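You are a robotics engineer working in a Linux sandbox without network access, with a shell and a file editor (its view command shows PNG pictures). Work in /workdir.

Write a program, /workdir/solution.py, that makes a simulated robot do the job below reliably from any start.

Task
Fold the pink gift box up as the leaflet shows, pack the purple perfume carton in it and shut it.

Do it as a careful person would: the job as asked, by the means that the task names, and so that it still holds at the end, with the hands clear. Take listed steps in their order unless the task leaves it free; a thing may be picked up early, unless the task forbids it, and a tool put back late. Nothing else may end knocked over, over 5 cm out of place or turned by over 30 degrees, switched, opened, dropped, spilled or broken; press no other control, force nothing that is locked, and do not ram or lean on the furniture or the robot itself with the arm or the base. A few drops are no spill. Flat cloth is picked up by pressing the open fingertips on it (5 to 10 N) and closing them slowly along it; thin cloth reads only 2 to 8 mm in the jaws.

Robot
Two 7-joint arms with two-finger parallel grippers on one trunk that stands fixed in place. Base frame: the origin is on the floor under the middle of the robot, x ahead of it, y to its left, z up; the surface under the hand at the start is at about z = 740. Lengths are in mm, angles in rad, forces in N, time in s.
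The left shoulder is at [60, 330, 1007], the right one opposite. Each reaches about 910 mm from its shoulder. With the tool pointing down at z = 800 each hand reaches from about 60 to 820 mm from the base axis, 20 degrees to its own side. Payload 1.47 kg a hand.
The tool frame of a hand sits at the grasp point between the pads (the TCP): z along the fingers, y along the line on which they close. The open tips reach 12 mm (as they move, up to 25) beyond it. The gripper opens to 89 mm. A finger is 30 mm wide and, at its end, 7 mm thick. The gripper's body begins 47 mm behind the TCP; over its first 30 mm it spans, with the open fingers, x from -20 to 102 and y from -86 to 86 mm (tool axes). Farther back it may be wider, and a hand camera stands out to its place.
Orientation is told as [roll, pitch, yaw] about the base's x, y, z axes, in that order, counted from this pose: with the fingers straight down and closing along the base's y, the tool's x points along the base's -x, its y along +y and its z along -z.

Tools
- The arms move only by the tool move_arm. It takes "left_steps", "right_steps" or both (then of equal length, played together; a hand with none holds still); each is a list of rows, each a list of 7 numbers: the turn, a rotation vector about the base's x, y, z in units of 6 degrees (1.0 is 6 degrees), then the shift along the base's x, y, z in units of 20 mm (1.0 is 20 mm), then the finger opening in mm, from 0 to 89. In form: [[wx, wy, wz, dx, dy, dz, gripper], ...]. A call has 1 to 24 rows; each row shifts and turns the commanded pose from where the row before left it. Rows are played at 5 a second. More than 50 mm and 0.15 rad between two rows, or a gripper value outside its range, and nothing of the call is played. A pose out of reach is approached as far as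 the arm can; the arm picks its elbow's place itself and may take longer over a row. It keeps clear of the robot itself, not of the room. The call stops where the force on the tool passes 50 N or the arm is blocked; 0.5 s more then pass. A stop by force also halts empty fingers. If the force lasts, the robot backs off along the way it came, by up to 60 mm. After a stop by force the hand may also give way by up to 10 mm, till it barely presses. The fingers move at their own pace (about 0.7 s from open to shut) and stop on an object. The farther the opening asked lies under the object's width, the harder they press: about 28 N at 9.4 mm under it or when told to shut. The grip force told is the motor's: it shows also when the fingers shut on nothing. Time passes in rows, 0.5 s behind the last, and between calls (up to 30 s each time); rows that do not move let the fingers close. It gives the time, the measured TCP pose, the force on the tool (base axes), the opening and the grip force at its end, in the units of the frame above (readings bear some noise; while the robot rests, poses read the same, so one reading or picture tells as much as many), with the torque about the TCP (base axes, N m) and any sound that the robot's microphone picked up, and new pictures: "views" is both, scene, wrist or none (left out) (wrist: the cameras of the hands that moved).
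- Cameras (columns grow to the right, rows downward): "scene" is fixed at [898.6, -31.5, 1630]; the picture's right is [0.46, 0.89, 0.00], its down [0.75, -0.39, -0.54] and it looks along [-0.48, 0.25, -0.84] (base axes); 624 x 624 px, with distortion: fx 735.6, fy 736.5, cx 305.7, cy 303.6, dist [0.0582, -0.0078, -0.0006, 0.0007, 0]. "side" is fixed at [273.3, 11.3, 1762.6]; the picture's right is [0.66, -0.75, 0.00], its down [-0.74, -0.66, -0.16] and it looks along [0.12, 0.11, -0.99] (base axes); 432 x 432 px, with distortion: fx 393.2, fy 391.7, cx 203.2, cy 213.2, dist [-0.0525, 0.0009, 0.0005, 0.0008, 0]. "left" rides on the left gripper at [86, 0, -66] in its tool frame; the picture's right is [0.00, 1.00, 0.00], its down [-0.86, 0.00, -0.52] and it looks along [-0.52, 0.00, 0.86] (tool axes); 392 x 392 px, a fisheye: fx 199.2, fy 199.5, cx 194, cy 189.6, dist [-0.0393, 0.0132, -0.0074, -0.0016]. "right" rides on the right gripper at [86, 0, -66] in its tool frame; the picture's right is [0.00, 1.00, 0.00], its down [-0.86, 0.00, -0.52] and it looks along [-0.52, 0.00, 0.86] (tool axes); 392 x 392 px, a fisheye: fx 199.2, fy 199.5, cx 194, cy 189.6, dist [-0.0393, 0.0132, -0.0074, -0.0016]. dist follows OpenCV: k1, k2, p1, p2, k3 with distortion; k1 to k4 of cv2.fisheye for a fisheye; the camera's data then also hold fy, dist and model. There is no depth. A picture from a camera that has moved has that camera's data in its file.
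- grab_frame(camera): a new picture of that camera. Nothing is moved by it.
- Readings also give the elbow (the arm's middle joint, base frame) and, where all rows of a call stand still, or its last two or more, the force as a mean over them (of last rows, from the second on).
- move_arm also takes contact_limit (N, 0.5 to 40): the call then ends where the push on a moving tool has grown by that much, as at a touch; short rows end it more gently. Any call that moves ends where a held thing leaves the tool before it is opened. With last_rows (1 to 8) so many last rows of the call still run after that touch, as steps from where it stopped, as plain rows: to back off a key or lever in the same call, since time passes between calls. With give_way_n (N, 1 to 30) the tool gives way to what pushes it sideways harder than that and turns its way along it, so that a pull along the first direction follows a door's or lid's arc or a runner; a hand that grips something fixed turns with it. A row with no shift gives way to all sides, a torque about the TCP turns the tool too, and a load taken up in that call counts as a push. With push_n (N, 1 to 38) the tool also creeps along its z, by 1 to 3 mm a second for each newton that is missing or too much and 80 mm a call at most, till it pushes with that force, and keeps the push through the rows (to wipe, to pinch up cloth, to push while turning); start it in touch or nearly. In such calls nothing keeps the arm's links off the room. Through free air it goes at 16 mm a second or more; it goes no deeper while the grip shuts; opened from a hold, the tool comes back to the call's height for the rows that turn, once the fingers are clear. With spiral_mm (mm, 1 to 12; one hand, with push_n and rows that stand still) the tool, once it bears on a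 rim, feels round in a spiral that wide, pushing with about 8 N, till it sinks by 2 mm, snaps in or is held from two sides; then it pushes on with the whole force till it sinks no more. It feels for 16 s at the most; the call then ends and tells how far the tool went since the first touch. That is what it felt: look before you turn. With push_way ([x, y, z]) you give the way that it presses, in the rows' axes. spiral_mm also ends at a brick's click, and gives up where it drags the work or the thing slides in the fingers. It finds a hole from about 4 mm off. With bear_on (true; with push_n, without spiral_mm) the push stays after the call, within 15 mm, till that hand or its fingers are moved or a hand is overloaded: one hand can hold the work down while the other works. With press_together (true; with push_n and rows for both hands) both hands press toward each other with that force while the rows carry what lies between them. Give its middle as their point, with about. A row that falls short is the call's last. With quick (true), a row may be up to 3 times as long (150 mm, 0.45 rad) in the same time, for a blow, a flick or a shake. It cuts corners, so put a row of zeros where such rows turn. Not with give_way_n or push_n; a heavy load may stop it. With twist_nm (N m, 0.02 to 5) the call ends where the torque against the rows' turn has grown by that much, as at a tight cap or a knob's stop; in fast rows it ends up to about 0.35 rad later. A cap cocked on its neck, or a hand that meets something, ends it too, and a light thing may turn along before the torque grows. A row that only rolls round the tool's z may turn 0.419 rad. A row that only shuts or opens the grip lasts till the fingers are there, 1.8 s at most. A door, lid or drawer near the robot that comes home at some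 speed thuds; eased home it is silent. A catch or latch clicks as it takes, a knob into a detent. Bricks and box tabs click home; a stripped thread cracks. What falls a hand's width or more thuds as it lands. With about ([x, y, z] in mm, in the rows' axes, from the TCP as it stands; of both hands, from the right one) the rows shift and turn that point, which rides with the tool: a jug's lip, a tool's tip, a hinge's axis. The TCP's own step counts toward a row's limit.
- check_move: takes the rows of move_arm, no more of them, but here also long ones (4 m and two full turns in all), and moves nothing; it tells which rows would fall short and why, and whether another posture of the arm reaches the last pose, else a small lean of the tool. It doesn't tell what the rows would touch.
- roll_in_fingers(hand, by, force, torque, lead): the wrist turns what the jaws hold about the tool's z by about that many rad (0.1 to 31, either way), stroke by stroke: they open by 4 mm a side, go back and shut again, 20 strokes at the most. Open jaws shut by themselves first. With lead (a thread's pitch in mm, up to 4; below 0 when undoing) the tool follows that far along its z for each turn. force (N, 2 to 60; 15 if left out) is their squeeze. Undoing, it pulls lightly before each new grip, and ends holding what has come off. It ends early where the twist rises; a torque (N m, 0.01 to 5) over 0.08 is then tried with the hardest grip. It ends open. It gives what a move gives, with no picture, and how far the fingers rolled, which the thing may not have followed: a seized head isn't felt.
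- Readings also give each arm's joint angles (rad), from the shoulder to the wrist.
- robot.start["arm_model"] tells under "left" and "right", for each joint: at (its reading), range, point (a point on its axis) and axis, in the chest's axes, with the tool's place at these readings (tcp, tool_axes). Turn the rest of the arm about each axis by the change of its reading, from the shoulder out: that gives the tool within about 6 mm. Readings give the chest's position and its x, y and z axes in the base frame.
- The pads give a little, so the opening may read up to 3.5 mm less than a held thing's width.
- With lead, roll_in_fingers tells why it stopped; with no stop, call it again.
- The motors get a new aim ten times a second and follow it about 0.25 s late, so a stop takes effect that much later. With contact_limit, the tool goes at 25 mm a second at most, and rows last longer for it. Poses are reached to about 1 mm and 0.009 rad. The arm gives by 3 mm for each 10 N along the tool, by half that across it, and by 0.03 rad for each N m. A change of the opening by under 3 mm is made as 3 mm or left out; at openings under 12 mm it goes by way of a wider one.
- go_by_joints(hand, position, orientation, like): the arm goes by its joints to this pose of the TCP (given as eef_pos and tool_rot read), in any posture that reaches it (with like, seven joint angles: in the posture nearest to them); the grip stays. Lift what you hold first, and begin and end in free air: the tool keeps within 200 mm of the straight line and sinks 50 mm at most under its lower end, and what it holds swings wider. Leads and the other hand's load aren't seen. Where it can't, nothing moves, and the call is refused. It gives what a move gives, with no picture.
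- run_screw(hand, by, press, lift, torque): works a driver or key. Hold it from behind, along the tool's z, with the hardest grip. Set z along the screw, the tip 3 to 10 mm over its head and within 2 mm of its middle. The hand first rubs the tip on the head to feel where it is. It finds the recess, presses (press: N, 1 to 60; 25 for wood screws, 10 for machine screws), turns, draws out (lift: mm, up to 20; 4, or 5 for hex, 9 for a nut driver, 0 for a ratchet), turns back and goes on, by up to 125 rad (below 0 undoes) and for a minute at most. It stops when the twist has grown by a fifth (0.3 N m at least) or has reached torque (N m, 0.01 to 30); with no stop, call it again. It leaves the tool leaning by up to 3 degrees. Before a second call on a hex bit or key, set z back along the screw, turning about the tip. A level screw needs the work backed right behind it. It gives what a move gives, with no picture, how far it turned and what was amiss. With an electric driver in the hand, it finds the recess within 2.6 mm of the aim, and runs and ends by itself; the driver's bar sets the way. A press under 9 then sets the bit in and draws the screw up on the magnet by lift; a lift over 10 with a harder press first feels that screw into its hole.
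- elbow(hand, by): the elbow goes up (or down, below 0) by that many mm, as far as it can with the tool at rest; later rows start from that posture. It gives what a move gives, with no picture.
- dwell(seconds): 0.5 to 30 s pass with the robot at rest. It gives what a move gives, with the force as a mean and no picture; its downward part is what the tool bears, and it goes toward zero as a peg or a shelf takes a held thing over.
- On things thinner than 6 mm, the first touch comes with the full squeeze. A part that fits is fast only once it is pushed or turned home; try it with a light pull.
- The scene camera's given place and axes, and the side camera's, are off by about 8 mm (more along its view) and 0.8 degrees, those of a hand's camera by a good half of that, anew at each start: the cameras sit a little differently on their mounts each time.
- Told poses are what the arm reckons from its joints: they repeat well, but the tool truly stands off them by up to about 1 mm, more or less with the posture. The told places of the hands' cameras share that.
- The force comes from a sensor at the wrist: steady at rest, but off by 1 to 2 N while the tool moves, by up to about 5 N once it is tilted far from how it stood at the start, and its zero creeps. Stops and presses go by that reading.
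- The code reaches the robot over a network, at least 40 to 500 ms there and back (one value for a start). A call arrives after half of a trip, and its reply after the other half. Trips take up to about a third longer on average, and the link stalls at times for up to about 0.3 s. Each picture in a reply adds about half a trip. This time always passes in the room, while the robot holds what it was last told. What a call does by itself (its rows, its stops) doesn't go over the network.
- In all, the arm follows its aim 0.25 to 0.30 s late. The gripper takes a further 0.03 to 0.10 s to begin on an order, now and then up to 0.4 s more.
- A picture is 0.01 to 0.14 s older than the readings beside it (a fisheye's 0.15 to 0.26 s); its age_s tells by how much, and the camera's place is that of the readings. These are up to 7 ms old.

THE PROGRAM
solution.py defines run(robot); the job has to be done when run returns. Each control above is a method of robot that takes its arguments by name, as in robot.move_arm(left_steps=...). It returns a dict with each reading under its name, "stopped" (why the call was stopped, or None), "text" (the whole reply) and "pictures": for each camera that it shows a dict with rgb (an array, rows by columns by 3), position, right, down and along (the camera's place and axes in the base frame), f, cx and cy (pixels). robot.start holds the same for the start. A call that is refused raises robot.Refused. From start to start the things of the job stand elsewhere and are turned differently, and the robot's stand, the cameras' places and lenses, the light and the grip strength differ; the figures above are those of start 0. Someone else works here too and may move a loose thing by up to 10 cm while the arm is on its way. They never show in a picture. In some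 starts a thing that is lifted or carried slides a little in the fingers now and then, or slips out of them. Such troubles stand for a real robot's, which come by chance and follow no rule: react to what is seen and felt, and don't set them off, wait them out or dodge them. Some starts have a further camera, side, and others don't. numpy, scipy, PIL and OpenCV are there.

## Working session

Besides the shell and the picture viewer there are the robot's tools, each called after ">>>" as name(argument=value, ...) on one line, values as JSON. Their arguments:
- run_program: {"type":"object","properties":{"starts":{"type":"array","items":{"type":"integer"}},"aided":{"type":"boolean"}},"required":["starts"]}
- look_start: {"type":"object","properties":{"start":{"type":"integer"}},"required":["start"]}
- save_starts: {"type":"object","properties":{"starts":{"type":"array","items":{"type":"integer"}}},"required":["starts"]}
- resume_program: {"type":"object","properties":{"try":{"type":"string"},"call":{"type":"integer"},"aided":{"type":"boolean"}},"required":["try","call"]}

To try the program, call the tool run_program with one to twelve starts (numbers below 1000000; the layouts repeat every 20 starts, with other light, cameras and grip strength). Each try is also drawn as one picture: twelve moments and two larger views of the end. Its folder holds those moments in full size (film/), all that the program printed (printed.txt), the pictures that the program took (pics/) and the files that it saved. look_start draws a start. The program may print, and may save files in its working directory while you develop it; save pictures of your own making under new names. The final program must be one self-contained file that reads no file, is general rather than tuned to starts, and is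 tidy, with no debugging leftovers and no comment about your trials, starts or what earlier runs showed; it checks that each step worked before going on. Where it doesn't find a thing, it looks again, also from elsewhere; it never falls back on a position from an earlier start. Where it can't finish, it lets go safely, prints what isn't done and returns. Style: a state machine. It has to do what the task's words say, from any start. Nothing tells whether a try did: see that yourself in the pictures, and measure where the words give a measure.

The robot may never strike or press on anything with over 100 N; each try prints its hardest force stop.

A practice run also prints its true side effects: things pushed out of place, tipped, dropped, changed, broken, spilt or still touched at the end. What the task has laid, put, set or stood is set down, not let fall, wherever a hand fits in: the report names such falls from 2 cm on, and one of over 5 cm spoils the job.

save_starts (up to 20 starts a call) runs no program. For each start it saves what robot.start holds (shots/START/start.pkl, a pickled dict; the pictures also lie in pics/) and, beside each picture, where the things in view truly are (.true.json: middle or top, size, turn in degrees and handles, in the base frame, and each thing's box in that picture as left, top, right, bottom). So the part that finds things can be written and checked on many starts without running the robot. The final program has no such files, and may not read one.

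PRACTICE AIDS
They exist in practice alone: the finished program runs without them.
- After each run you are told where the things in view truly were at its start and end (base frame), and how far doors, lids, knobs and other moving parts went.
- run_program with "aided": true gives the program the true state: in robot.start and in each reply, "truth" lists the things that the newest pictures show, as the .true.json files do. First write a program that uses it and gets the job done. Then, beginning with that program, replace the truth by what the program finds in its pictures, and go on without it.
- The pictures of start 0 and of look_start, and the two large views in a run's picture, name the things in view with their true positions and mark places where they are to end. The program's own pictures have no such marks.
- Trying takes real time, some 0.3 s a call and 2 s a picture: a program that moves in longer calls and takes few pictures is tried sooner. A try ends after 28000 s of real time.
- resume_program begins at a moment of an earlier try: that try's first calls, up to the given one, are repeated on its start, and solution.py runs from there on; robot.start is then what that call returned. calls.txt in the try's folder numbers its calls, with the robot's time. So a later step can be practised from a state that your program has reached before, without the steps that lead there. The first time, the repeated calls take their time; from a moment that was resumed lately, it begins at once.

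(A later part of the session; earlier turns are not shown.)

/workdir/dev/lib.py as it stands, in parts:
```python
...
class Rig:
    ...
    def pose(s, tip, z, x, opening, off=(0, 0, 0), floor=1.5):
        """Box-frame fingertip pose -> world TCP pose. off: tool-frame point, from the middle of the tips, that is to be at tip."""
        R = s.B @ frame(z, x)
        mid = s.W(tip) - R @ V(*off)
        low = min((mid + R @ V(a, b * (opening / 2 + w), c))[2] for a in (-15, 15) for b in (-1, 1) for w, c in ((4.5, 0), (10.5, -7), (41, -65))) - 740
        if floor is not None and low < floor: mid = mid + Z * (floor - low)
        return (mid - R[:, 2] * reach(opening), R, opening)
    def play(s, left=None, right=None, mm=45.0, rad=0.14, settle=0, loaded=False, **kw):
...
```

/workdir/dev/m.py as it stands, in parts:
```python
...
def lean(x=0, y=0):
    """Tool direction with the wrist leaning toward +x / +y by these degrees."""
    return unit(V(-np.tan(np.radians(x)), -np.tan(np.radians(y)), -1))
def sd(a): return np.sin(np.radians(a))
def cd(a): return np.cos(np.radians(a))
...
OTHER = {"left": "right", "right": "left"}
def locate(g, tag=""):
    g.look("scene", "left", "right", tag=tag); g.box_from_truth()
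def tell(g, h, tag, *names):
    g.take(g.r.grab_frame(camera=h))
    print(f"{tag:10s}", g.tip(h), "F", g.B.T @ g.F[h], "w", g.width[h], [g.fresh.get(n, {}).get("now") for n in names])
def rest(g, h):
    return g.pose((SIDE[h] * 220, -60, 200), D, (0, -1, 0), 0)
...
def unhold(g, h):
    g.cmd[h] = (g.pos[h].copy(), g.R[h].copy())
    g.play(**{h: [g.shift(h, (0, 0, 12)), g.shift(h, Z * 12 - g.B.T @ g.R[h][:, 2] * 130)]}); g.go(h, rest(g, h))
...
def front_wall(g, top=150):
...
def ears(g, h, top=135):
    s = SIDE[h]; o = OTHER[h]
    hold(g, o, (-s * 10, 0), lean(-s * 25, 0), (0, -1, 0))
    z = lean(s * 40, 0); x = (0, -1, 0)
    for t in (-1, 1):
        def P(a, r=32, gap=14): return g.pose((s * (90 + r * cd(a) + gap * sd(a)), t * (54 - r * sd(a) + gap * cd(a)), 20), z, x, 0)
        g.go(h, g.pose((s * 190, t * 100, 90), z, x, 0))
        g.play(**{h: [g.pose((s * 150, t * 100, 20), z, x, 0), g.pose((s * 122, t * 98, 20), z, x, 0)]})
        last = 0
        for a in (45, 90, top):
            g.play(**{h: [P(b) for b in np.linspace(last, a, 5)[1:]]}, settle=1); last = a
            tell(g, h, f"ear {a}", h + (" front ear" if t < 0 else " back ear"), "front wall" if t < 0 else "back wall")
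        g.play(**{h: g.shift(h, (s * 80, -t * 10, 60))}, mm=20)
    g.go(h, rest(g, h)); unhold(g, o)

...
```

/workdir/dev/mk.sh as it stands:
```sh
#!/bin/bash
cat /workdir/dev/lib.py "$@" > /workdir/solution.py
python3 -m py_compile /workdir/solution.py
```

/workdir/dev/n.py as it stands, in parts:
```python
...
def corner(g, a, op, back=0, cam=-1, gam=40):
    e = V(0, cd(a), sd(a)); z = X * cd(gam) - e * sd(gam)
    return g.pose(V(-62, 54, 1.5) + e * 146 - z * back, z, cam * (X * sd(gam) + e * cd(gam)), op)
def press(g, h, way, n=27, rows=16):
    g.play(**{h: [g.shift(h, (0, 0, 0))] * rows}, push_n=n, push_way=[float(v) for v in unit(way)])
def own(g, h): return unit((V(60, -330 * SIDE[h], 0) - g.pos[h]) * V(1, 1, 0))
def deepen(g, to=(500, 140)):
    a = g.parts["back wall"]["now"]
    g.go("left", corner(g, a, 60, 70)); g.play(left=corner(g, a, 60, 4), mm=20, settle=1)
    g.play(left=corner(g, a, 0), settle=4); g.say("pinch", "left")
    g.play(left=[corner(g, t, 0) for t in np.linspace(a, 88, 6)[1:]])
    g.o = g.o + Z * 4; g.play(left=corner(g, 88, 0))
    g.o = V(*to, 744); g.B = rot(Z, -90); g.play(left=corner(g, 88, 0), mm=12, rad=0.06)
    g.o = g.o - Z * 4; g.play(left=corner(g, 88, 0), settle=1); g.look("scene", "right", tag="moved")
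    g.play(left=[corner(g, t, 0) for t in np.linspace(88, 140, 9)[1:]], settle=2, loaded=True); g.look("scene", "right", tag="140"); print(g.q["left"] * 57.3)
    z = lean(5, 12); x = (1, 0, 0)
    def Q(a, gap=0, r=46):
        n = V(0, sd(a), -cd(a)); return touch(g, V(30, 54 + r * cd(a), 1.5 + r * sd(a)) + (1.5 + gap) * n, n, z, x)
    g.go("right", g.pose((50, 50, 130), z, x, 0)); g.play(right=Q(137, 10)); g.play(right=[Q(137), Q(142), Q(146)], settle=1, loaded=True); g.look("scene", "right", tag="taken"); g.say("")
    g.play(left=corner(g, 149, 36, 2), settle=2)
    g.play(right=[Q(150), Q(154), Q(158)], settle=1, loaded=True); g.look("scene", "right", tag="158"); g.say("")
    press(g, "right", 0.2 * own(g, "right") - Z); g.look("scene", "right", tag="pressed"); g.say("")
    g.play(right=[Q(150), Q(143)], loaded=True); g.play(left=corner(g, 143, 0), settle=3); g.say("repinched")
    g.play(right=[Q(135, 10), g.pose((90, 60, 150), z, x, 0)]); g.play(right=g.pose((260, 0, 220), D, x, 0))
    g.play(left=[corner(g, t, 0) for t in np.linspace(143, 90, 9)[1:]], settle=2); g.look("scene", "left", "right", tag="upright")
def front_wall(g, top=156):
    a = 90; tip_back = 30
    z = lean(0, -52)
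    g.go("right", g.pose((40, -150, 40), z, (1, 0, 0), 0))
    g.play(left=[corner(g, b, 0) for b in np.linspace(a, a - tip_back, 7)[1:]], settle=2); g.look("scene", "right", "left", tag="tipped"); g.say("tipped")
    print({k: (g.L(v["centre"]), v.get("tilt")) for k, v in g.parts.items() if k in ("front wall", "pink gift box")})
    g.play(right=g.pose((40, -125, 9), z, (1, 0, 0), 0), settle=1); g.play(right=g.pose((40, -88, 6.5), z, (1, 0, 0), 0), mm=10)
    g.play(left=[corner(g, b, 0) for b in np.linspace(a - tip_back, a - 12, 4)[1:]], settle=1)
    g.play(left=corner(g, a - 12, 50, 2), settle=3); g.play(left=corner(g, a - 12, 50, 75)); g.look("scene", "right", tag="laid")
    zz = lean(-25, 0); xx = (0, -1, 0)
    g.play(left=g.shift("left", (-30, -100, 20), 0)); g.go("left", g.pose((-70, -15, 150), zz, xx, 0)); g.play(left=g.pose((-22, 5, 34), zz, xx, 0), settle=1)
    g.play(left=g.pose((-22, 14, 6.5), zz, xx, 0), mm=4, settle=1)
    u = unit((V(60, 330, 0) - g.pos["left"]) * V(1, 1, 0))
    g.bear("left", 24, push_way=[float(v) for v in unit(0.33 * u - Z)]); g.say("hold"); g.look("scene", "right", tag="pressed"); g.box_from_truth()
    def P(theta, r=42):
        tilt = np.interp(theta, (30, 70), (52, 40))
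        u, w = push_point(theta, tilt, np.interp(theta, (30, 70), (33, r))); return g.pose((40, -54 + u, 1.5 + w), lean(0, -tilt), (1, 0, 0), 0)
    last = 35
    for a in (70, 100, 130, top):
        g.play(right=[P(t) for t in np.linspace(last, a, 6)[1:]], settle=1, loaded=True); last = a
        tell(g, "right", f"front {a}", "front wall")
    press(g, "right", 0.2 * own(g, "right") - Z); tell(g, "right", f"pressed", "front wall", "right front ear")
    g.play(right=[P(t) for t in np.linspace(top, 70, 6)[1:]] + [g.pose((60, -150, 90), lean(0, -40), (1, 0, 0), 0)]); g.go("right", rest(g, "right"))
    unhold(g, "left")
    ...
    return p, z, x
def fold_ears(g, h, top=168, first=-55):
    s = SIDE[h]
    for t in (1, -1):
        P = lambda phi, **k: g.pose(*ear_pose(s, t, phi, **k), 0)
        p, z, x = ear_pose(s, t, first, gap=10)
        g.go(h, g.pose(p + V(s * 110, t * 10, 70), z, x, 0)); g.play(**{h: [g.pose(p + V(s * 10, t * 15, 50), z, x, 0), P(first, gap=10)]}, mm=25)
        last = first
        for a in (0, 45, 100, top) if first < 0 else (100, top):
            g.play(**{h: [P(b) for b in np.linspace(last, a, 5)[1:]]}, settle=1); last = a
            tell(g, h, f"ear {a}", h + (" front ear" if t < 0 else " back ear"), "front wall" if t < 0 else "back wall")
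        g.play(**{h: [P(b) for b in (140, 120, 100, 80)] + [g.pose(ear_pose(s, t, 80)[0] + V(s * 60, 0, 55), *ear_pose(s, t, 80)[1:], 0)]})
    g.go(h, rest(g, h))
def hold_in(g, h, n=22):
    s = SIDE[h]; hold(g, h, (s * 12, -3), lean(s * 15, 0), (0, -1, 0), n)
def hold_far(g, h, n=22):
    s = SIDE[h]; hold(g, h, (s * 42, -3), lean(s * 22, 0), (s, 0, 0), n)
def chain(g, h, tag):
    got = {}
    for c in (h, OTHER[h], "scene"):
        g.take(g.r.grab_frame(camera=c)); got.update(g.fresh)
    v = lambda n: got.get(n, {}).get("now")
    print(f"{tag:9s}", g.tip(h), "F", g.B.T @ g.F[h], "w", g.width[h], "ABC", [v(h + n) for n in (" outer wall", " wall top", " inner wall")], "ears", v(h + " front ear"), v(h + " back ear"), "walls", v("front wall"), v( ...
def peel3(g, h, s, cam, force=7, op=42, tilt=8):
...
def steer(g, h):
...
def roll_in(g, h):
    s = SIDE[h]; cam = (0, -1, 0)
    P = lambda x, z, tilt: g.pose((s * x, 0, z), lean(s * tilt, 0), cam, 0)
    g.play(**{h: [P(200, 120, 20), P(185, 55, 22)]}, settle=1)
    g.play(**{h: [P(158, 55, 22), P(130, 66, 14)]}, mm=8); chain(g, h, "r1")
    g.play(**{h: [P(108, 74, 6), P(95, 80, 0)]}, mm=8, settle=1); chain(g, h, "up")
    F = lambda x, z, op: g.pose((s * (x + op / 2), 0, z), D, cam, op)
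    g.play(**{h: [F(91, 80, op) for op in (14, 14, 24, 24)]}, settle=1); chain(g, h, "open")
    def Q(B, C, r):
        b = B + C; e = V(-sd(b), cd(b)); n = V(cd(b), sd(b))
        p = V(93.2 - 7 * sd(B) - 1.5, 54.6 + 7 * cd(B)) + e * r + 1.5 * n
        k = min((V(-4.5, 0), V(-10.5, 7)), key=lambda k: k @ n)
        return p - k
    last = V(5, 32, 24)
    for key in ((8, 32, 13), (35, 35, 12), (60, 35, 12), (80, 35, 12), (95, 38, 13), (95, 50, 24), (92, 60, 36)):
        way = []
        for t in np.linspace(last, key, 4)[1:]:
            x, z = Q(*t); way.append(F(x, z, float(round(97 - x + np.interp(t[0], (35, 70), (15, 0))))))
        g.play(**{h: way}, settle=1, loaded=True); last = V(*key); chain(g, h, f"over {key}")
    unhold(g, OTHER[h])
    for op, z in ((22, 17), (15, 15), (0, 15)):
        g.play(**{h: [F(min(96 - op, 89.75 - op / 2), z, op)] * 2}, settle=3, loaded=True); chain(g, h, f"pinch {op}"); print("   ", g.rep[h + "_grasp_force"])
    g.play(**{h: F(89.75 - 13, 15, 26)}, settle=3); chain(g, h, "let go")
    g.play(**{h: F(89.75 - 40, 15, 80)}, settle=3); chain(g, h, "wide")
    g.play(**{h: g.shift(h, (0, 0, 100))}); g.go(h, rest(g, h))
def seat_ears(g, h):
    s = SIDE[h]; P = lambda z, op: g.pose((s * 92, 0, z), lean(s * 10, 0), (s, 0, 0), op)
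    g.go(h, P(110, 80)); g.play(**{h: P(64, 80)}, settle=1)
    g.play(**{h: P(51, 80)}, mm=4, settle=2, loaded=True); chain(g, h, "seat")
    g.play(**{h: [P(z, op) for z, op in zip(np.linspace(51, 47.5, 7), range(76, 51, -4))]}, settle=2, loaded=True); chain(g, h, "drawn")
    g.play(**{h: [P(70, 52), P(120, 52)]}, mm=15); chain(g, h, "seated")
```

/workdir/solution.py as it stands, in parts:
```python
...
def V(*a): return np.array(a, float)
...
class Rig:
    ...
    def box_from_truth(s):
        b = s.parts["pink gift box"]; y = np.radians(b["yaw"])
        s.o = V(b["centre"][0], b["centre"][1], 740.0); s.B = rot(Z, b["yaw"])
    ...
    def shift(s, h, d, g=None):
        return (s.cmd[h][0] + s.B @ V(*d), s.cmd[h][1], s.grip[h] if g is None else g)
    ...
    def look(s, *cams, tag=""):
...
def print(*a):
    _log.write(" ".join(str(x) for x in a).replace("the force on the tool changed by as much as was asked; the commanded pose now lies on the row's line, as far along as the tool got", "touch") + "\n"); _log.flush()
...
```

>>> resume_program(try="041_start3", call=270, aided=true)

```text
start 3: the program ran to its end; ended at 566 s after 115 calls; force stops 0; side effects: none; picture: runs/042_start3/film.png
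truly, at the start (base frame, mm): pink gift box middle [475.0, 142.0, 741.0], turned -97.0 degrees; purple perfume carton middle [557.0, -112.0, 758.0], turned 21.0 degrees; pink gift box inside top [479.0, 142.0, 743.0], turned -97.0 degrees; pink gift box right inner wall middle [452.0, -36.0, 741.0], turned to 0.0 degrees (shut 90.0, open 0.0); pink gift box right wall top middle [456.0, -7.0, 741.0], turned to 0.0 degrees (shut 90.0, open 0.0); pink gift box right back ear middle [539.0, 19.0, 741.0], turned to 0.0 degrees (shut 90.0, open 0.0); pink gift box right outer wall middle [460.0, 23.0, 741.0], turned to -0.0 degrees (shut 90.0, open 0.0); pink gift box right lid wing middle [622.0, 21.0, 741.0], turned to 0.0 degrees (shut 90.0, open 0.0); pink gift box right front ear middle [382.0, 40.0, 741.0], turned to -0.0 degrees (shut 90.0, open 0.0); pink gift box left front ear middle [411.0, 265.0, 741.0], turned to -0.0 degrees (shut 90.0, open 0.0); pink gift box front wall middle [396.0, 152.0, 741.0], turned to 0.0 degrees (shut 90.0, open 0.0); pink gift box left outer wall middle [491.0, 261.0, 741.0], turned to -0.0 degrees (shut 90.0, open 0.0); pink gift box back wall middle [555.0, 132.0, 741.0], turned to -0.0 degrees (shut 90.0, open 0.0); pink gift box left wall top middle [494.0, 291.0, 741.0], turned to 0.0 degrees (shut 90.0, open 0.0); pink gift box left inner wall middle [498.0, 320.0, 741.0], turned to 0.0 degrees (shut 90.0, open 0.0); pink gift box lid middle [633.0, 122.0, 741.0], turned to -0.0 degrees (shut 90.0, open 0.0)
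truly, at the end (base frame, mm): pink gift box middle [502.0, 131.0, 741.0], turned -87.0 degrees; purple perfume carton middle [466.0, -264.0, 758.0], turned 0.0 degrees; pink gift box inside top [506.0, 131.0, 743.0], turned -87.0 degrees; pink gift box left inner wall middle [495.0, 244.0, 809.0], turned to 75.8 degrees (shut 90.0, open 0.0); pink gift box right lid wing middle [577.0, 34.0, 847.0], turned to 0.1 degrees (shut 90.0, open 0.0); pink gift box left wall top middle [495.0, 259.0, 786.0], turned to 2.5 degrees (shut 90.0, open 0.0); pink gift box left lid wing middle [566.0, 236.0, 847.0], turned to -1.3 degrees (shut 90.0, open 0.0); pink gift box right front ear middle [475.0, 35.0, 768.0], turned to 80.0 degrees (shut 90.0, open 0.0); pink gift box right inner wall middle [512.0, -48.0, 742.0], turned to -0.0 degrees (shut 90.0, open 0.0); pink gift box left front ear middle [465.0, 221.0, 768.0], turned to 85.6 degrees (shut 90.0, open 0.0); pink gift box left outer wall middle [496.0, 241.0, 762.0], turned to 51.6 degrees (shut 90.0, open 0.0); pink gift box right wall top middle [510.0, -19.0, 742.0], turned to 0.0 degrees (shut 90.0, open 0.0); pink gift box right back ear middle [542.0, 38.0, 770.0], turned to 77.7 degrees (shut 90.0, open 0.0); pink gift box right outer wall middle [509.0, 11.0, 742.0], turned to 0.0 degrees (shut 90.0, open 0.0); pink gift box left back ear middle [531.0, 225.0, 770.0], turned to 84.9 degrees (shut 90.0, open 0.0); pink gift box tuck flap middle [583.0, 135.0, 920.0], turned to 0.2 degrees (shut 90.0, open 0.0)
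truly, parts that move: pink gift box right inner wall turns from 90 (shut) to 0 (open) degrees: 0 at the start, 0 to 0 on the way, -0 at the end; pink gift box right wall top turns from 90 (shut) to 0 (open) degrees: 0 at the start, 0 to 0 on the way, 0 at the end; pink gift box right back ear turns from 90 (shut) to 0 (open) degrees: 0 at the start, -41.1 to 150.6 on the way, 77.7 at the end; pink gift box right outer wall turns from 90 (shut) to 0 (open) degrees: -0 at the start, -0 to 3.8 on the way, 0 at the end; pink gift box right lid wing turns from 90 (shut) to 0 (open) degrees: 0 at the start, 0 to 0.1 on the way, 0.1 at the end; pink gift box right front ear turns from 90 (shut) to 0 (open) degrees: -0 at the start, -59.3 to 149.5 on the way, 80 at the end; pink gift box left front ear turns from 90 (shut) to 0 (open) degrees: -0 at the start, -59.3 to 164.9 on the way, 85.6 at the end; pink gift box front wall turns from 90 (shut) to 0 (open) degrees: 0 at the start, 0 to 155 on the way, 86.8 at the end
```

```bash
cd /workdir && dev/lg | cut -c1-200
```

```text
/workdir/runs/042_start3/
  >  BW=77 FW=80 LBE=85 LFE=86 RBE=78 RFE=80 box (array([501., 138.,   1.]), -87.0, 0)
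seat      [-91.9   2.4  54. ] F [-0.3  0.1  5.6] w 80.4 ABC [0.0, -0.0, -0.0] ears 85.8 84.0 walls 81.6 75.6 [0. 0. 1.]
   OFF left 5.1 0.019
drawn     [-92.    3.6  51.5] F [0.1 1.1 5.1] w 52.4 ABC [0.0, -0.0, -0.0] ears 85.6 87.2 walls 87.5 84.5 [0. 0. 1.]
seated    [-91.6   0.3 119.7] F [ 0.   0.4 -0.1] w 51.6 ABC [None, None, None] ears 85.6 84.9 walls 87.5 81.2 [0. 0. 1.]
p1 [-203.8   -0.3    0.8] [-7.   0.7  2. ]
peeled    [-198.6   -0.3   44.2] F [0.5 0.8 0.1] w 41.5 ABC [0.0, -0.1, 25.3] ears 85.6 84.9 walls 87.5 81.2 [0. 0. 1.]
free      [-143.6    0.6  120.9] F [-0.3  0.3  0.2] w 30.0 ABC [37.1, 1.4, 26.2] ears None None walls 87.2 81.2 [0. 0. 1.]
r1        [-130.    -0.2   67. ] F [-1.   0.8  0.2] w 0.0 ABC [63.5, 2.3, 27.8] ears 86.1 84.9 walls 87.0 81.2 [0. 0. 1.]
up        [-94.5  -0.1  79. ] F [-0.4 -0.3  0.7] w 0.0 ABC [87.0, 3.8, 31.1] ears 89.1 88.8 walls 86.9 81.2 [0. 0. 1.]
open      [-103.    -0.5   80.7] F [0.1 0.4 1.1] w 23.6 ABC [87.9, 4.7, 33.2] ears 89.2 89.0 walls 86.9 81.2 [0.1 1.  1. ]
over (8, 32, 13) [-103.4    0.4   66.3] F [-0.4  0.3  3.5] w 17.2 ABC [90.5, 6.9, 38.2] ears 90.0 90.0 walls 86.8 81.2 [0.1 1.  1. ]
over (35, 35, 12) [-96.9   0.4  66.4] F [-0.5 -1.4  4.9] w 29.5 ABC [90.5, 9.8, 46.8] ears 90.0 90.1 walls 86.8 81.2 [0.1 1.  1. ]
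over (60, 35, 12) [-88.7   1.   61.1] F [0.7 0.6 6.9] w 24.0 ABC [90.0, 12.1, 55.0] ears 89.5 89.5 walls 86.8 81.2 [0.1 1.  1. ]
over (80, 35, 12) [-86.7   1.6  55.4] F [0.2 1.5 8.1] w 19.9 ABC [90.5, 12.5, 61.2] ears 90.0 90.0 walls 86.8 81.2 [0.1 1.  1. ]
   OFF left 6.1 0.007
over (95, 38, 13) [-87.3   1.8  52.1] F [ 0.7 -1.7 13.7] w 20.4 ABC [90.4, 12.1, 69.4] ears 89.9 89.9 walls 86.8 81.2 [0.1 1.  1. ]
over (95, 50, 24) [-85.7   2.   38.8] F [-0.4  1.3  7.3] w 31.9 ABC [89.0, 9.7, 69.3] ears 89.4 89.3 walls 86.8 81.2 [0.1 1.  1. ]
   OFF left 6.7 0.012
over (92, 60, 36) [-85.    2.3  29.9] F [-1.1 -1.1 15.1] w 32.9 ABC [89.9, 11.0, 114.7] ears 89.5 89.5 walls 86.8 81.2 [0.1 1.  1. ]
   OFF right 18.1 0.016
   OFF left 5.4 0.01
pinch 22  [-86.5   2.1  22.4] F [-1.3  0.7 12.2] w 33.6 ABC [88.5, 5.9, 129.6] ears 89.3 89.1 walls 86.8 81.2 [0.1 1.  2. ]
    15.5
   OFF left 4.3 0.008
pinch 15  [-89.9   2.4  18.8] F [-1.7 -0.1 10.5] w 31.6 ABC [86.3, -0.2, 123.5] ears 89.0 88.7 walls 86.8 81.2 [1.1 0.9 1. ]
    11.1
   OFF left 4.7 0.008
pinch 0   [-90.1   2.4  18.8] F [-1.4  0.8 10.6] w 31.6 ABC [86.1, -0.2, 123.5] ears 89.0 88.6 walls 86.8 81.2 [1.1 0.9 1. ]
    11.3
   STOPPED: stopped in row 1 (left hand): the held thing left the tool; the commanded pose is now the measured one
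let go    [-91.3   2.2  21.6] F [-0.5 -1.5  5.4] w 30.8 ABC [79.6, 5.9, 104.2] ears 88.1 87.1 walls 86.8 81.2 [7.  0.6 1. ]
wide      [-88.9   0.4  16.1] F [ 1.1 -0.6  7.9] w 80.0 ABC [85.9, 7.9, 122.5] ears 89.0 88.6 walls 86.8 82.0 [7.  0.6 1. ]
  > side LBE=85 LFE=86 LIW=76 LLW=-1 LOW=52 LWT=2 RBE=78 RFE=80 box (array([7. , 0.6, 1. ]), -87.0, 0)
```

```bash
cd /workdir; grep -n -- "-91.6 \|-88.4 \|-85.4 " runs/041_start3/trace.txt | cut -c1-60; awk '$2>535' runs/041_start3/calls.txt | grep move | tr '\n' ';'
```

```text
61:548.2 l [-85.4   1.6  19.4] F[ 0.9 -0.1  5.5] q[ 88  59 -
62:550.3 l [-88.4   1.6  17. ] F[1.2 0.4 5.4] q[ 87  59 -80 
63:552.3 l [-91.6   1.7  15.3] F[-1.4  0.3  4.6] q[ 87  59 -
373 535.7 s move_arm;374 541.2 s move_arm;375 546.0 s move_arm;376 548.2 s move_arm;380 550.3 s move_arm;384 552.3 s move_arm;388 554.8 s move_arm;392 556.7 s move_arm;396 558.3 s move_arm;397 562.0 s move_arm;
```

```bash
cd /workdir && cat > dev/r4.py <<'E'
def run(robot):
    g = Rig(robot); locate(g); h = "left"; s = -1; cam = (0, -1, 0)
    F = lambda z, op: g.pose((s * 90, 0, z), D, cam, op)
    chain(g, h, "start")
    g.play(left=[F(15, 16)] * 3); g.play(left=F(32, 16), mm=5, settle=1); chain(g, h, "risen")
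    g.play(left=F(32, 0), settle=4); chain(g, h, "pinched")
    for z in (28, 24, 20, 14):
        g.play(left=F(z, 0), mm=2, settle=2, loaded=True); chain(g, h, f"down {z}")
    g.play(left=F(16, 14), settle=3); chain(g, h, "14")
    g.play(left=F(16, 22), settle=3); chain(g, h, "22")
    g.play(left=F(16, 40), settle=3); chain(g, h, "40")
E
dev/mk.sh dev/m.py dev/n.py dev/r4.py
```

```text
(no output)
```

>>> resume_program(try="041_start3", call=384, aided=true)

```text
start 3: the program ran to its end; ended at 574 s after 45 calls; force stops 0; side effects: gift box left side is still touched; gift box left inner is still touched; picture: runs/043_start3/film.png
truly, at the start (base frame, mm): pink gift box middle [475.0, 142.0, 741.0], turned -97.0 degrees; purple perfume carton middle [557.0, -112.0, 758.0], turned 21.0 degrees; pink gift box inside top [479.0, 142.0, 743.0], turned -97.0 degrees; pink gift box right inner wall middle [452.0, -36.0, 741.0], turned to 0.0 degrees (shut 90.0, open 0.0); pink gift box right wall top middle [456.0, -7.0, 741.0], turned to 0.0 degrees (shut 90.0, open 0.0); pink gift box right back ear middle [539.0, 19.0, 741.0], turned to 0.0 degrees (shut 90.0, open 0.0); pink gift box right outer wall middle [460.0, 23.0, 741.0], turned to -0.0 degrees (shut 90.0, open 0.0); pink gift box right lid wing middle [622.0, 21.0, 741.0], turned to 0.0 degrees (shut 90.0, open 0.0); pink gift box right front ear middle [382.0, 40.0, 741.0], turned to -0.0 degrees (shut 90.0, open 0.0); pink gift box left front ear middle [411.0, 265.0, 741.0], turned to -0.0 degrees (shut 90.0, open 0.0); pink gift box front wall middle [396.0, 152.0, 741.0], turned to 0.0 degrees (shut 90.0, open 0.0); pink gift box left outer wall middle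 [491.0, 261.0, 741.0], turned to -0.0 degrees (shut 90.0, open 0.0); pink gift box back wall middle [555.0, 132.0, 741.0], turned to -0.0 degrees (shut 90.0, open 0.0); pink gift box left wall top middle [494.0, 291.0, 741.0], turned to 0.0 degrees (shut 90.0, open 0.0); pink gift box left inner wall middle [498.0, 320.0, 741.0], turned to 0.0 degrees (shut 90.0, open 0.0); pink gift box lid middle [633.0, 122.0, 741.0], turned to -0.0 degrees (shut 90.0, open 0.0)
truly, at the end (base frame, mm): pink gift box middle [501.0, 153.0, 741.0], turned -87.0 degrees; purple perfume carton middle [466.0, -264.0, 758.0], turned 0.0 degrees; pink gift box inside top [505.0, 153.0, 743.0], turned -87.0 degrees; pink gift box left inner wall middle [497.0, 228.0, 781.0], turned to 100.3 degrees (shut 90.0, open 0.0); pink gift box left outer wall middle [496.0, 248.0, 768.0], turned to 86.7 degrees (shut 90.0, open 0.0); pink gift box left wall top middle [496.0, 247.0, 797.0], turned to 40.7 degrees (shut 90.0, open 0.0); pink gift box left back ear middle [531.0, 245.0, 770.0], turned to 88.7 degrees (shut 90.0, open 0.0); pink gift box left front ear middle [462.0, 241.0, 770.0], turned to 88.7 degrees (shut 90.0, open 0.0); pink gift box back wall middle [559.0, 156.0, 768.0], turned to 81.0 degrees (shut 90.0, open 0.0); pink gift box front wall middle [443.0, 150.0, 767.0], turned to 81.0 degrees (shut 90.0, open 0.0); pink gift box left lid wing middle [566.0, 258.0, 847.0], turned to 0.2 degrees (shut 90.0, open 0.0); pink gift box lid middle [571.0, 157.0, 846.0], turned to -0.0 degrees (shut 90.0, open 0.0); pink gift box right front ear middle [471.0, 57.0, 770.0], turned to 80.0 degrees (shut 90.0, open 0.0); pink gift box right back ear middle [541.0, 60.0, 770.0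], turned to 77.7 degrees (shut 90.0, open 0.0); pink gift box tuck flap middle [583.0, 157.0, 920.0], turned to 0.2 degrees (shut 90.0, open 0.0); pink gift box right outer wall middle [507.0, 33.0, 742.0], turned to 0.4 degrees (shut 90.0, open 0.0)
truly, parts that move: pink gift box right inner wall turns from 90 (shut) to 0 (open) degrees: 0 at the start, 0 to 0 on the way, -0 at the end; pink gift box right wall top turns from 90 (shut) to 0 (open) degrees: 0 at the start, 0 to 0 on the way, -0 at the end; pink gift box right back ear turns from 90 (shut) to 0 (open) degrees: 0 at the start, -41.1 to 150.6 on the way, 77.7 at the end; pink gift box right outer wall turns from 90 (shut) to 0 (open) degrees: -0 at the start, -0 to 3.8 on the way, 0.4 at the end; pink gift box right lid wing turns from 90 (shut) to 0 (open) degrees: 0 at the start, 0 to 0.1 on the way, 0.1 at the end; pink gift box right front ear turns from 90 (shut) to 0 (open) degrees: -0 at the start, -59.3 to 149.5 on the way, 80 at the end; pink gift box left front ear turns from 90 (shut) to 0 (open) degrees: -0 at the start, -59.3 to 164.9 on the way, 88.7 at the end; pink gift box front wall turns from 90 (shut) to 0 (open) degrees: 0 at the start, 0 to 155 on the way, 81 at the end
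```

```bash
cd /workdir && dev/lg | cut -c1-200
```

```text
/workdir/runs/043_start3/
  >  BW=80 FW=80 LBE=90 LFE=90 LIW=123 LOW=90 LWT=56 RBE=78 RFE=80 box (array([502., 140.,   2.]), -87.0, 0)
start     [-89.6   0.4  15.6] F [-1.4  0.3  4.6] w 10.0 ABC [90.5, 56.3, 122.4] ears 90.0 90.0 walls 80.2 79.8 [0. 0. 1.]
risen     [-90.3  -0.   32.3] F [ 0.6  0.4 -0.3] w 14.8 ABC [90.4, 50.3, 121.0] ears 89.9 89.9 walls 80.5 80.4 [-4.  -0.8 14. ]
pinched   [-89.4  -0.3  31.4] F [ 0.2  0.2 -0.1] w 9.2 ABC [90.5, 57.7, 121.7] ears 89.9 89.9 walls 80.6 80.6 [ 0.9 -1.1 21. ]
down 28   [-90.6  -0.1  27.4] F [0.6 0.5 0.1] w 9.2 ABC [90.5, 58.1, 121.3] ears 89.9 89.9 walls 80.7 80.7 [-1.1 -0.9 16. ]
down 24   [-90.6  -0.2  23.4] F [ 0.4  0.2 -0.2] w 9.2 ABC [90.5, 58.3, 121.1] ears 89.9 89.9 walls 80.8 80.8 [-0.1 -1.  12. ]
down 20   [-90.8   0.2  19.1] F [ 0.3  0.3 -0.4] w 9.2 ABC [90.5, 58.4, 121.0] ears 89.9 89.9 walls 80.9 80.9 [-0.1 -1.   8. ]
down 14   [-90.3   0.2  13.3] F [0.5 0.5 1.3] w 9.2 ABC [90.5, 58.7, 120.8] ears 89.9 89.9 walls 80.9 80.9 [-0.1 -1.   2. ]
14        [-90.4  -0.2  15.8] F [0.7 0.3 0. ] w 13.2 ABC [90.4, 53.1, 120.8] ears 89.9 89.9 walls 81.0 81.0 [-2.  -0.9  3. ]
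22        [-89.8  -0.1  15.8] F [0.4 0.4 0.5] w 22.3 ABC [89.5, 46.6, 114.6] ears 89.4 89.4 walls 81.0 81.0 [-6.  -0.7  1. ]
40        [-89.7   0.8  16.2] F [0.4 0.5 0.2] w 40.4 ABC [86.7, 40.7, 100.3] ears 88.7 88.7 walls 81.0 81.0 [-13.   -0.3   1. ]
```

```bash
cd /workdir && cat > dev/r4.py <<'E'
def run(robot):
    g = Rig(robot); locate(g); h = "left"; s = -1; cam = (0, -1, 0)
    F = lambda z, op: g.pose((s * 90, 0, z), D, cam, op, floor=None)
    g.grip[h] = 0
    for z in (12, 9, 6, 3, 0):
        g.play(left=F(z, 0), mm=1.5, settle=2, loaded=True); chain(g, h, f"down {z}")
    g.play(left=F(5, 14), settle=3); chain(g, h, "14")
    g.play(left=F(6, 22), settle=3); chain(g, h, "22")
    g.play(left=F(8, 40), settle=3); chain(g, h, "40")
E
dev/mk.sh dev/m.py dev/n.py dev/r4.py
```

```text
(no output)
```

>>> resume_program(try="041_start3", call=384, aided=true)

```text
start 3: the program ran to its end; ended at 569 s after 36 calls; force stops 0; side effects: gift box left side is still touched; gift box left inner is still touched; picture: runs/044_start3/film.png
truly, at the start (base frame, mm): pink gift box middle [475.0, 142.0, 741.0], turned -97.0 degrees; purple perfume carton middle [557.0, -112.0, 758.0], turned 21.0 degrees; pink gift box inside top [479.0, 142.0, 743.0], turned -97.0 degrees; pink gift box right inner wall middle [452.0, -36.0, 741.0], turned to 0.0 degrees (shut 90.0, open 0.0); pink gift box right wall top middle [456.0, -7.0, 741.0], turned to 0.0 degrees (shut 90.0, open 0.0); pink gift box right back ear middle [539.0, 19.0, 741.0], turned to 0.0 degrees (shut 90.0, open 0.0); pink gift box right outer wall middle [460.0, 23.0, 741.0], turned to -0.0 degrees (shut 90.0, open 0.0); pink gift box right lid wing middle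 [622.0, 21.0, 741.0], turned to 0.0 degrees (shut 90.0, open 0.0); pink gift box right front ear middle [382.0, 40.0, 741.0], turned to -0.0 degrees (shut 90.0, open 0.0); pink gift box left front ear middle [411.0, 265.0, 741.0], turned to -0.0 degrees (shut 90.0, open 0.0); pink gift box front wall middle [396.0, 152.0, 741.0], turned to 0.0 degrees (shut 90.0, open 0.0); pink gift box left outer wall middle [491.0, 261.0, 741.0], turned to -0.0 degrees (shut 90.0, open 0.0); pink gift box back wall middle [555.0, 132.0, 741.0], turned to -0.0 degrees (shut 90.0, open 0.0); pink gift box left wall top middle [494.0, 291.0, 741.0], turned to 0.0 degrees (shut 90.0, open 0.0); pink gift box left inner wall middle [498.0, 320.0, 741.0], turned to 0.0 degrees (shut 90.0, open 0.0); pink gift box lid middle [633.0, 122.0, 741.0], turned to -0.0 degrees (shut 90.0, open 0.0)
truly, at the end (base frame, mm): pink gift box middle [501.0, 153.0, 741.0], turned -87.0 degrees; purple perfume carton middle [466.0, -264.0, 758.0], turned 0.0 degrees; pink gift box inside top [505.0, 153.0, 743.0], turned -87.0 degrees; pink gift box left inner wall middle [497.0, 228.0, 780.0], turned to 99.2 degrees (shut 90.0, open 0.0); pink gift box left outer wall middle [496.0, 248.0, 768.0], turned to 86.7 degrees (shut 90.0, open 0.0); pink gift box left wall top middle [496.0, 247.0, 797.0], turned to 42.0 degrees (shut 90.0, open 0.0); pink gift box left back ear middle [531.0, 245.0, 770.0], turned to 88.7 degrees (shut 90.0, open 0.0); pink gift box left front ear middle [462.0, 242.0, 770.0], turned to 88.7 degrees (shut 90.0, open 0.0); pink gift box back wall middle [559.0, 156.0, 768.0], turned to 81.2 degrees (shut 90.0, open 0.0); pink gift box front wall middle [443.0, 150.0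, 767.0], turned to 81.2 degrees (shut 90.0, open 0.0); pink gift box left lid wing middle [566.0, 258.0, 847.0], turned to 0.2 degrees (shut 90.0, open 0.0); pink gift box lid middle [571.0, 157.0, 846.0], turned to 0.0 degrees (shut 90.0, open 0.0); pink gift box right front ear middle [471.0, 58.0, 770.0], turned to 80.0 degrees (shut 90.0, open 0.0); pink gift box right back ear middle [541.0, 60.0, 770.0], turned to 77.7 degrees (shut 90.0, open 0.0); pink gift box tuck flap middle [583.0, 157.0, 920.0], turned to 0.2 degrees (shut 90.0, open 0.0); pink gift box right outer wall middle [507.0, 33.0, 742.0], turned to 0.3 degrees (shut 90.0, open 0.0)
truly, parts that move: pink gift box right inner wall turns from 90 (shut) to 0 (open) degrees: 0 at the start, 0 to 0 on the way, 0 at the end; pink gift box right wall top turns from 90 (shut) to 0 (open) degrees: 0 at the start, 0 to 0 on the way, 0 at the end; pink gift box right back ear turns from 90 (shut) to 0 (open) degrees: 0 at the start, 0 to 77.8 on the way, 77.7 at the end; pink gift box right outer wall turns from 90 (shut) to 0 (open) degrees: -0 at the start, -0 to 0.3 on the way, 0.3 at the end; pink gift box right lid wing turns from 90 (shut) to 0 (open) degrees: 0 at the start, 0 to 0 on the way, 0 at the end; pink gift box right front ear turns from 90 (shut) to 0 (open) degrees: -0 at the start, -0 to 80.1 on the way, 80 at the end; pink gift box left front ear turns from 90 (shut) to 0 (open) degrees: -0 at the start, -0 to 90 on the way, 88.7 at the end; pink gift box front wall turns from 90 (shut) to 0 (open) degrees: 0 at the start, 0 to 81.2 on the way, 81.2 at the end
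```

```bash
cd /workdir && dev/lg | cut -c1-200
```

```text
/workdir/runs/044_start3/
  >  BW=80 FW=80 LBE=90 LFE=90 LIW=123 LOW=90 LWT=56 RBE=78 RFE=80 box (array([502., 140.,   2.]), -87.0, 0)
down 12   [-89.6   0.4  15.3] F [-0.7 -0.6 12.1] w 9.2 ABC [90.5, 58.3, 121.1] ears 89.9 89.9 walls 80.4 80.4 [0. 0. 1.]
   OFF left 6.8 0.007
down 9    [-89.6   0.5  15.2] F [-0.5 -2.7 16.6] w 9.2 ABC [90.5, 59.2, 120.3] ears 89.9 89.9 walls 80.6 80.6 [0. 0. 1.]
   OFF left 8.8 0.01
down 6    [-89.6   0.5  14.2] F [-0.6 -4.8 21.6] w 9.2 ABC [90.4, 60.1, 119.4] ears 89.9 89.9 walls 80.8 80.9 [0. 0. 1.]
   OFF left 8.6 0.011
down 3    [-89.6   1.5  11. ] F [-0.6 -4.4 21.8] w 9.2 ABC [90.4, 60.8, 118.7] ears 89.9 89.9 walls 81.0 81.0 [0. 0. 1.]
   OFF left 9.6 0.013
down 0    [-89.5   2.1   8.9] F [-0.7 -3.2 22.1] w 9.2 ABC [90.4, 61.5, 118.2] ears 89.9 89.9 walls 81.1 81.2 [0. 0. 1.]
14        [-88.   -1.3   3.2] F [0.1 1.1 1.7] w 14.8 ABC [90.1, 55.3, 117.8] ears 89.7 89.7 walls 81.2 81.2 [-1.1 -0.9  1. ]
22        [-90.1   0.1   5.8] F [ 0.3  0.3 -0.4] w 22.1 ABC [89.6, 49.4, 114.6] ears 89.4 89.4 walls 81.2 81.2 [-6.  -0.7  3. ]
40        [-90.1   0.3   8.3] F [0.7 0.3 0.6] w 40.0 ABC [86.7, 42.0, 99.2] ears 88.7 88.7 walls 81.2 81.2 [-13.   -0.3   1. ]
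```

```bash
cd /workdir; cut -c1-170 runs/034_start3/log.txt; sed -n '/^def run/,$p' runs/034_start3/solution.py; grep -n "pressed\|front 1\|158\|upright" runs/035_start3/log.txt | cut -c1-170
```

```text
  >  LBE=-3 LFE=-8 LLW=5 RBE=-3 RFE=-8 box (array([462.,  55.,   1.]), -88.0, 0)
hold           t=254 L tip[-32.   23.5   3.7] F[ 0.2 -0.8 20.4] w0.0
135        [ 29.9 -23.9  35.2] F [ 1.8 -1.6  1.5] w 0.0 [133.8, -7.6]
dwell      [ 29.7 -24.1  35.2] F [ 1.2 -0.8  1.6] w 0.0 [133.6, -7.6]
dwell      [ 29.6 -24.1  35.2] F [ 0.9 -0.7  1.9] w 0.0 [133.6, -7.6]
rest       [ 30.2 -89.1  30.9] F [0.3 0.5 0. ] w 0.0 [75.4, -7.6]
135        [ 29.8 -24.2  34.2] F [ 0.1 -1.6  1.2] w 0.0 [134.4, -7.6]
141        [ 29.6 -22.   32. ] F [ 0.2 -2.6  3.4] w 0.0 [138.1, -9.4]
147        [ 29.8 -19.4  29. ] F [ 2.1 -4.8  5.8] w 0.0 [142.7, -18.6]
   OFF right 4.3 0.006
153        [ 30.  -17.8  27.1] F [ 3.7 -6.4  8.9] w 0.0 [146.0, -26.4]
   OFF right 5.3 0.006
159        [ 29.7 -16.3  24.4] F [ 4.6 -7.4 11.4] w 0.0 [149.9, -39.3]
165        [ 29.8 -13.5  19.6] F [ 2.5 -4.7  8. ] w 0.0 [158.0, -68.0]
   OFF right 6.3 0.009
171        [ 29.6 -12.8  17.9] F [ 4.5 -6.6 13.6] w 0.0 [160.0, -74.9]
   OFF right 8.1 0.011
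177        [ 29.5 -12.5  17.4] F [ 6.1 -8.2 17.3] w 0.0 [160.7, -77.5]
   OFF right 10.2 0.014
183        [ 29.4 -12.3  17. ] F [ 7.  -7.9 21.3] w 0.0 [161.2, -78.9]
   OFF right 12.2 0.018
189        [ 29.6 -12.   16.7] F [ 8.7 -9.3 26.7] w 0.0 [161.6, -78.9]
   OFF right 14.4 0.02
195        [ 29.7 -12.   16.4] F [ 10.6 -11.5  31.5] w 0.0 [161.8, -78.9]
rest       [ 29.2 -89.4  30.8] F [ 0.6 -0.1 -0.5] w 0.0 [96.1, -43.8]
later      [ 29.2 -89.4  30.8] F [ 0.4 -0.3 -0.4] w 0.0 [96.1, -43.8]
   OFF left 4.6 0.004
  >  LBE=-3 LFE=-44 LLW=5 RBE=-3 RFE=-44 box (array([-1.1, -2. ,  1. ]), -88.0, 0)
def run(robot):
    g = Rig(robot); locate(g); h = "right"
    hold(g, "left", (-30, 24), lean(-25, -3), (0, -1, 0), 20)
    def P(theta, r=44):
        u, w = push_point(theta, 35, r); return g.pose((30, -54 + u, 1.5 + w), lean(0, -35), (1, 0, 0), 0)
    g.go(h, g.pose((30, -130, 90), lean(0, -35), (1, 0, 0), 0)); g.play(right=P(55))
    N = ("front wall", "right front ear")
    def back(a):
        g.play(right=[P(t) for t in np.linspace(a, 55, 9)[1:]], settle=2); tell(g, h, "rest", *N)
    g.play(right=[P(t) for t in np.linspace(55, 135, 12)[1:]], settle=1); tell(g, h, "135", *N)
    for i in range(2): g.take(robot.dwell(seconds=14)); tell(g, h, "dwell", *N)
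    back(135)
    g.play(right=[P(t) for t in np.linspace(55, 135, 12)[1:]], settle=1); tell(g, h, "135", *N)
    for a in range(141, 196, 6):
        g.play(right=P(min(a, 175), 44) if a <= 175 else g.shift(h, (0, 0, -2.5)), mm=3, settle=2, loaded=True); tell(g, h, f"{a}", *N)
        if np.linalg.norm(g.F[h]) > 30: break
    back(165); g.take(robot.dwell(seconds=10)); tell(g, h, "later", *N)
    g.play(right=g.pose((60, -150, 90), lean(0, -35), (1, 0, 0), 0)); g.go(h, rest(g, h)); unhold(g, "left"); locate(g)
15:  > 158 BW=142 FW=1 LBE=-12 LFE=1 LLW=6 lid=2 RBE=-12 box (array([ 1., -3.,  1.]), -90.0, 0)
17:  > pressed BW=148 FW=1 LBE=-27 LFE=1 LLW=6 lid=2 RBE=-27 box (array([ 1., -3.,  1.]), -90.0, 0)
21:  > upright BW=88 FW=1 LBE=-11 LFE=1 LLW=2 lid=1 RBE=-11 box (array([1., 1., 3.]), -90.0, 1)
28:  > pressed BW=82 FW=30 LBE=-11 LFE=1 LLW=6 LOW=1 RBE=-11 ROW=0 box (array([3., 7., 1.]), -88.0, 0)
30:front 100  [ 39.6 -53.9  43.6] F [ 0.9 -4.2 -2.8] w 0.0 [95.6]
31:front 130  [ 38.9 -30.9  37.1] F [ 1.6 -3.9  0.2] w 0.0 [125.1]
33:front 156  [ 38.8 -20.1  27.7] F [ 5.8 -9.3  8.9] w 0.0 [143.2]
34:pressed    [ 38.8 -16.   21.2] F [ 5.2 -3.5 18.9] w 0.0 [153.6, -54.0]
```

```bash
cd /workdir && python3 - <<'E'
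s=open('dev/n.py').read()
old=open('runs/041_start3/solution.py').read()
# back wall press
s=s.replace("def Q(a, gap=0, r=46):","def Q(a, gap=0, r=48):").replace("V(30, 54 + r * cd(a), 1.5 + r * sd(a)) + (1.5 + gap)","V(30, 51 + r * cd(a), 1.5 + r * sd(a)) + (1.5 + gap)")
s=s.replace('g.play(left=corner(g, 149, 36, 2), settle=2)','g.play(left=corner(g, 154, 54, 2), settle=2)')
s=s.replace('''press(g, "right", 0.2 * own(g, "right") - Z); g.look("scene", "right", tag="pressed")''','''press(g, "right", 0.2 * own(g, "right") - Z, drift=(0, -7, 0)); g.look("scene", "right", tag="pressed")''')
s=s.replace('''g.play(right=[Q(150), Q(143)], loaded=True); g.play(left=corner(g, 143, 0), settle=3)''','''g.play(right=[Q(155), Q(146)], loaded=True); g.play(left=corner(g, 145, 54)); g.play(left=corner(g, 145, 0), settle=3)''')
s=s.replace('''def press(g, h, way, n=27, rows=16):
    g.play(**{h: [g.shift(h, (0, 0, 0))] * rows}''','''def press(g, h, way, n=28, rows=16, drift=(0, 0, 0)):
    g.play(**{h: [g.shift(h, V(*drift) * k / rows) for k in range(1, rows + 1)]}''')
s=s.replace('''zz = lean(-25, 0); xx''','''g.box_from_truth(); zz = lean(-25, -6); xx''').replace("g.pose((-22, 5, 34), zz","g.pose((-26, 10, 38), zz").replace("g.pose((-22, 14, 6.5), zz","g.pose((-26, 24, 6.5), zz")
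s=s.replace('''    press(g, "right", 0.2 * own(g, "right") - Z); tell(''','''    press(g, "right", 0.2 * own(g, "right") - Z, drift=(0, 6, 0)); tell(''')
s=s.replace("first=-55","first=-60")
a=s.index('    def Q(B, C, r):'); b=s.index('    unhold(g, OTHER[h])\n    for op, z')
a0=old.index('    def Q(b):\n        r = np.interp(b, (25, 75)'); b0=old.index('    unhold(g, OTHER[h])\n    for op, z')
s=s[:a]+old[a0:b0]+s[b:]
s=s.replace("[F(91, 80, op) for op in (14, 14, 24, 24)]","[F(91, 80, op) for op in (14, 14, 24, 24, 34, 34, 44, 44)]")
a=s.index('    for op, z in ((22, 17), (15, 15), (0, 15)):'); b=s.index('def seat_ears')
s=s[:a]+'''    for op, z in ((22, 22), (15, 22), (0, 22)):
        g.play(**{h: [F(min(96 - op, 89.75 - op / 2), z, op)] * 2}, settle=3, loaded=True); chain(g, h, f"pinch {op}")
    for z in (16, 10, 4):
        g.play(**{h: F(89.75, z, 0)}, mm=1.5, settle=2, loaded=True); chain(g, h, f"down {z}")
    g.play(**{h: F(89.75 - 13, 12, 26)}, settle=3); chain(g, h, "let go")
    g.play(**{h: F(89.75 - 40, 15, 80)}, settle=3); chain(g, h, "wide")
    g.play(**{h: g.shift(h, (0, 0, 100))}); g.go(h, rest(g, h))
'''+s[b:]
s=s.replace("for a in (0, 45, 100, top) if first < 0 else (100, top):","for a in (0, 45, 100, top) if first < 0 else (100, top):").replace('''            tell(g, h, f"ear {a}"''','''            if a in (0, top): tell(g, h, f"ear {a}"''')
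open('dev/n.py','w').write(s)
E
cat > dev/r2.py <<'E'
def run(robot):
    g = Rig(robot); locate(g)
    deepen(g)
    front_wall(g); locate(g, "front")
    for h in ("right", "left"):
        hold_in(g, OTHER[h]); fold_ears(g, h); unhold(g, OTHER[h]); locate(g, "ears")
    print("EARS DONE", g.rep["clock"])
    hold_far(g, "right"); locate(g)
    seat_ears(g, "left")
    if not any(peel3(g, "left", -1, (0, -1, 0)) for _ in range(3)): return
    steer(g, "left")
    if g.parts["left outer wall"]["now"] > 30: roll_in(g, "left")
    locate(g, "side")
E
dev/mk.sh dev/m.py dev/n.py dev/r2.py; awk '$2>160 && $2<170' runs/038_start3/calls.txt | tr '\n' ';'
```

```text
84 162.0 s move_arm;85 165.1 s move_arm;86 165.1 s grab_frame;87 165.3 s grab_frame;88 165.4 s grab_frame;89 167.8 s move_arm;90 169.4 s move_arm;
```

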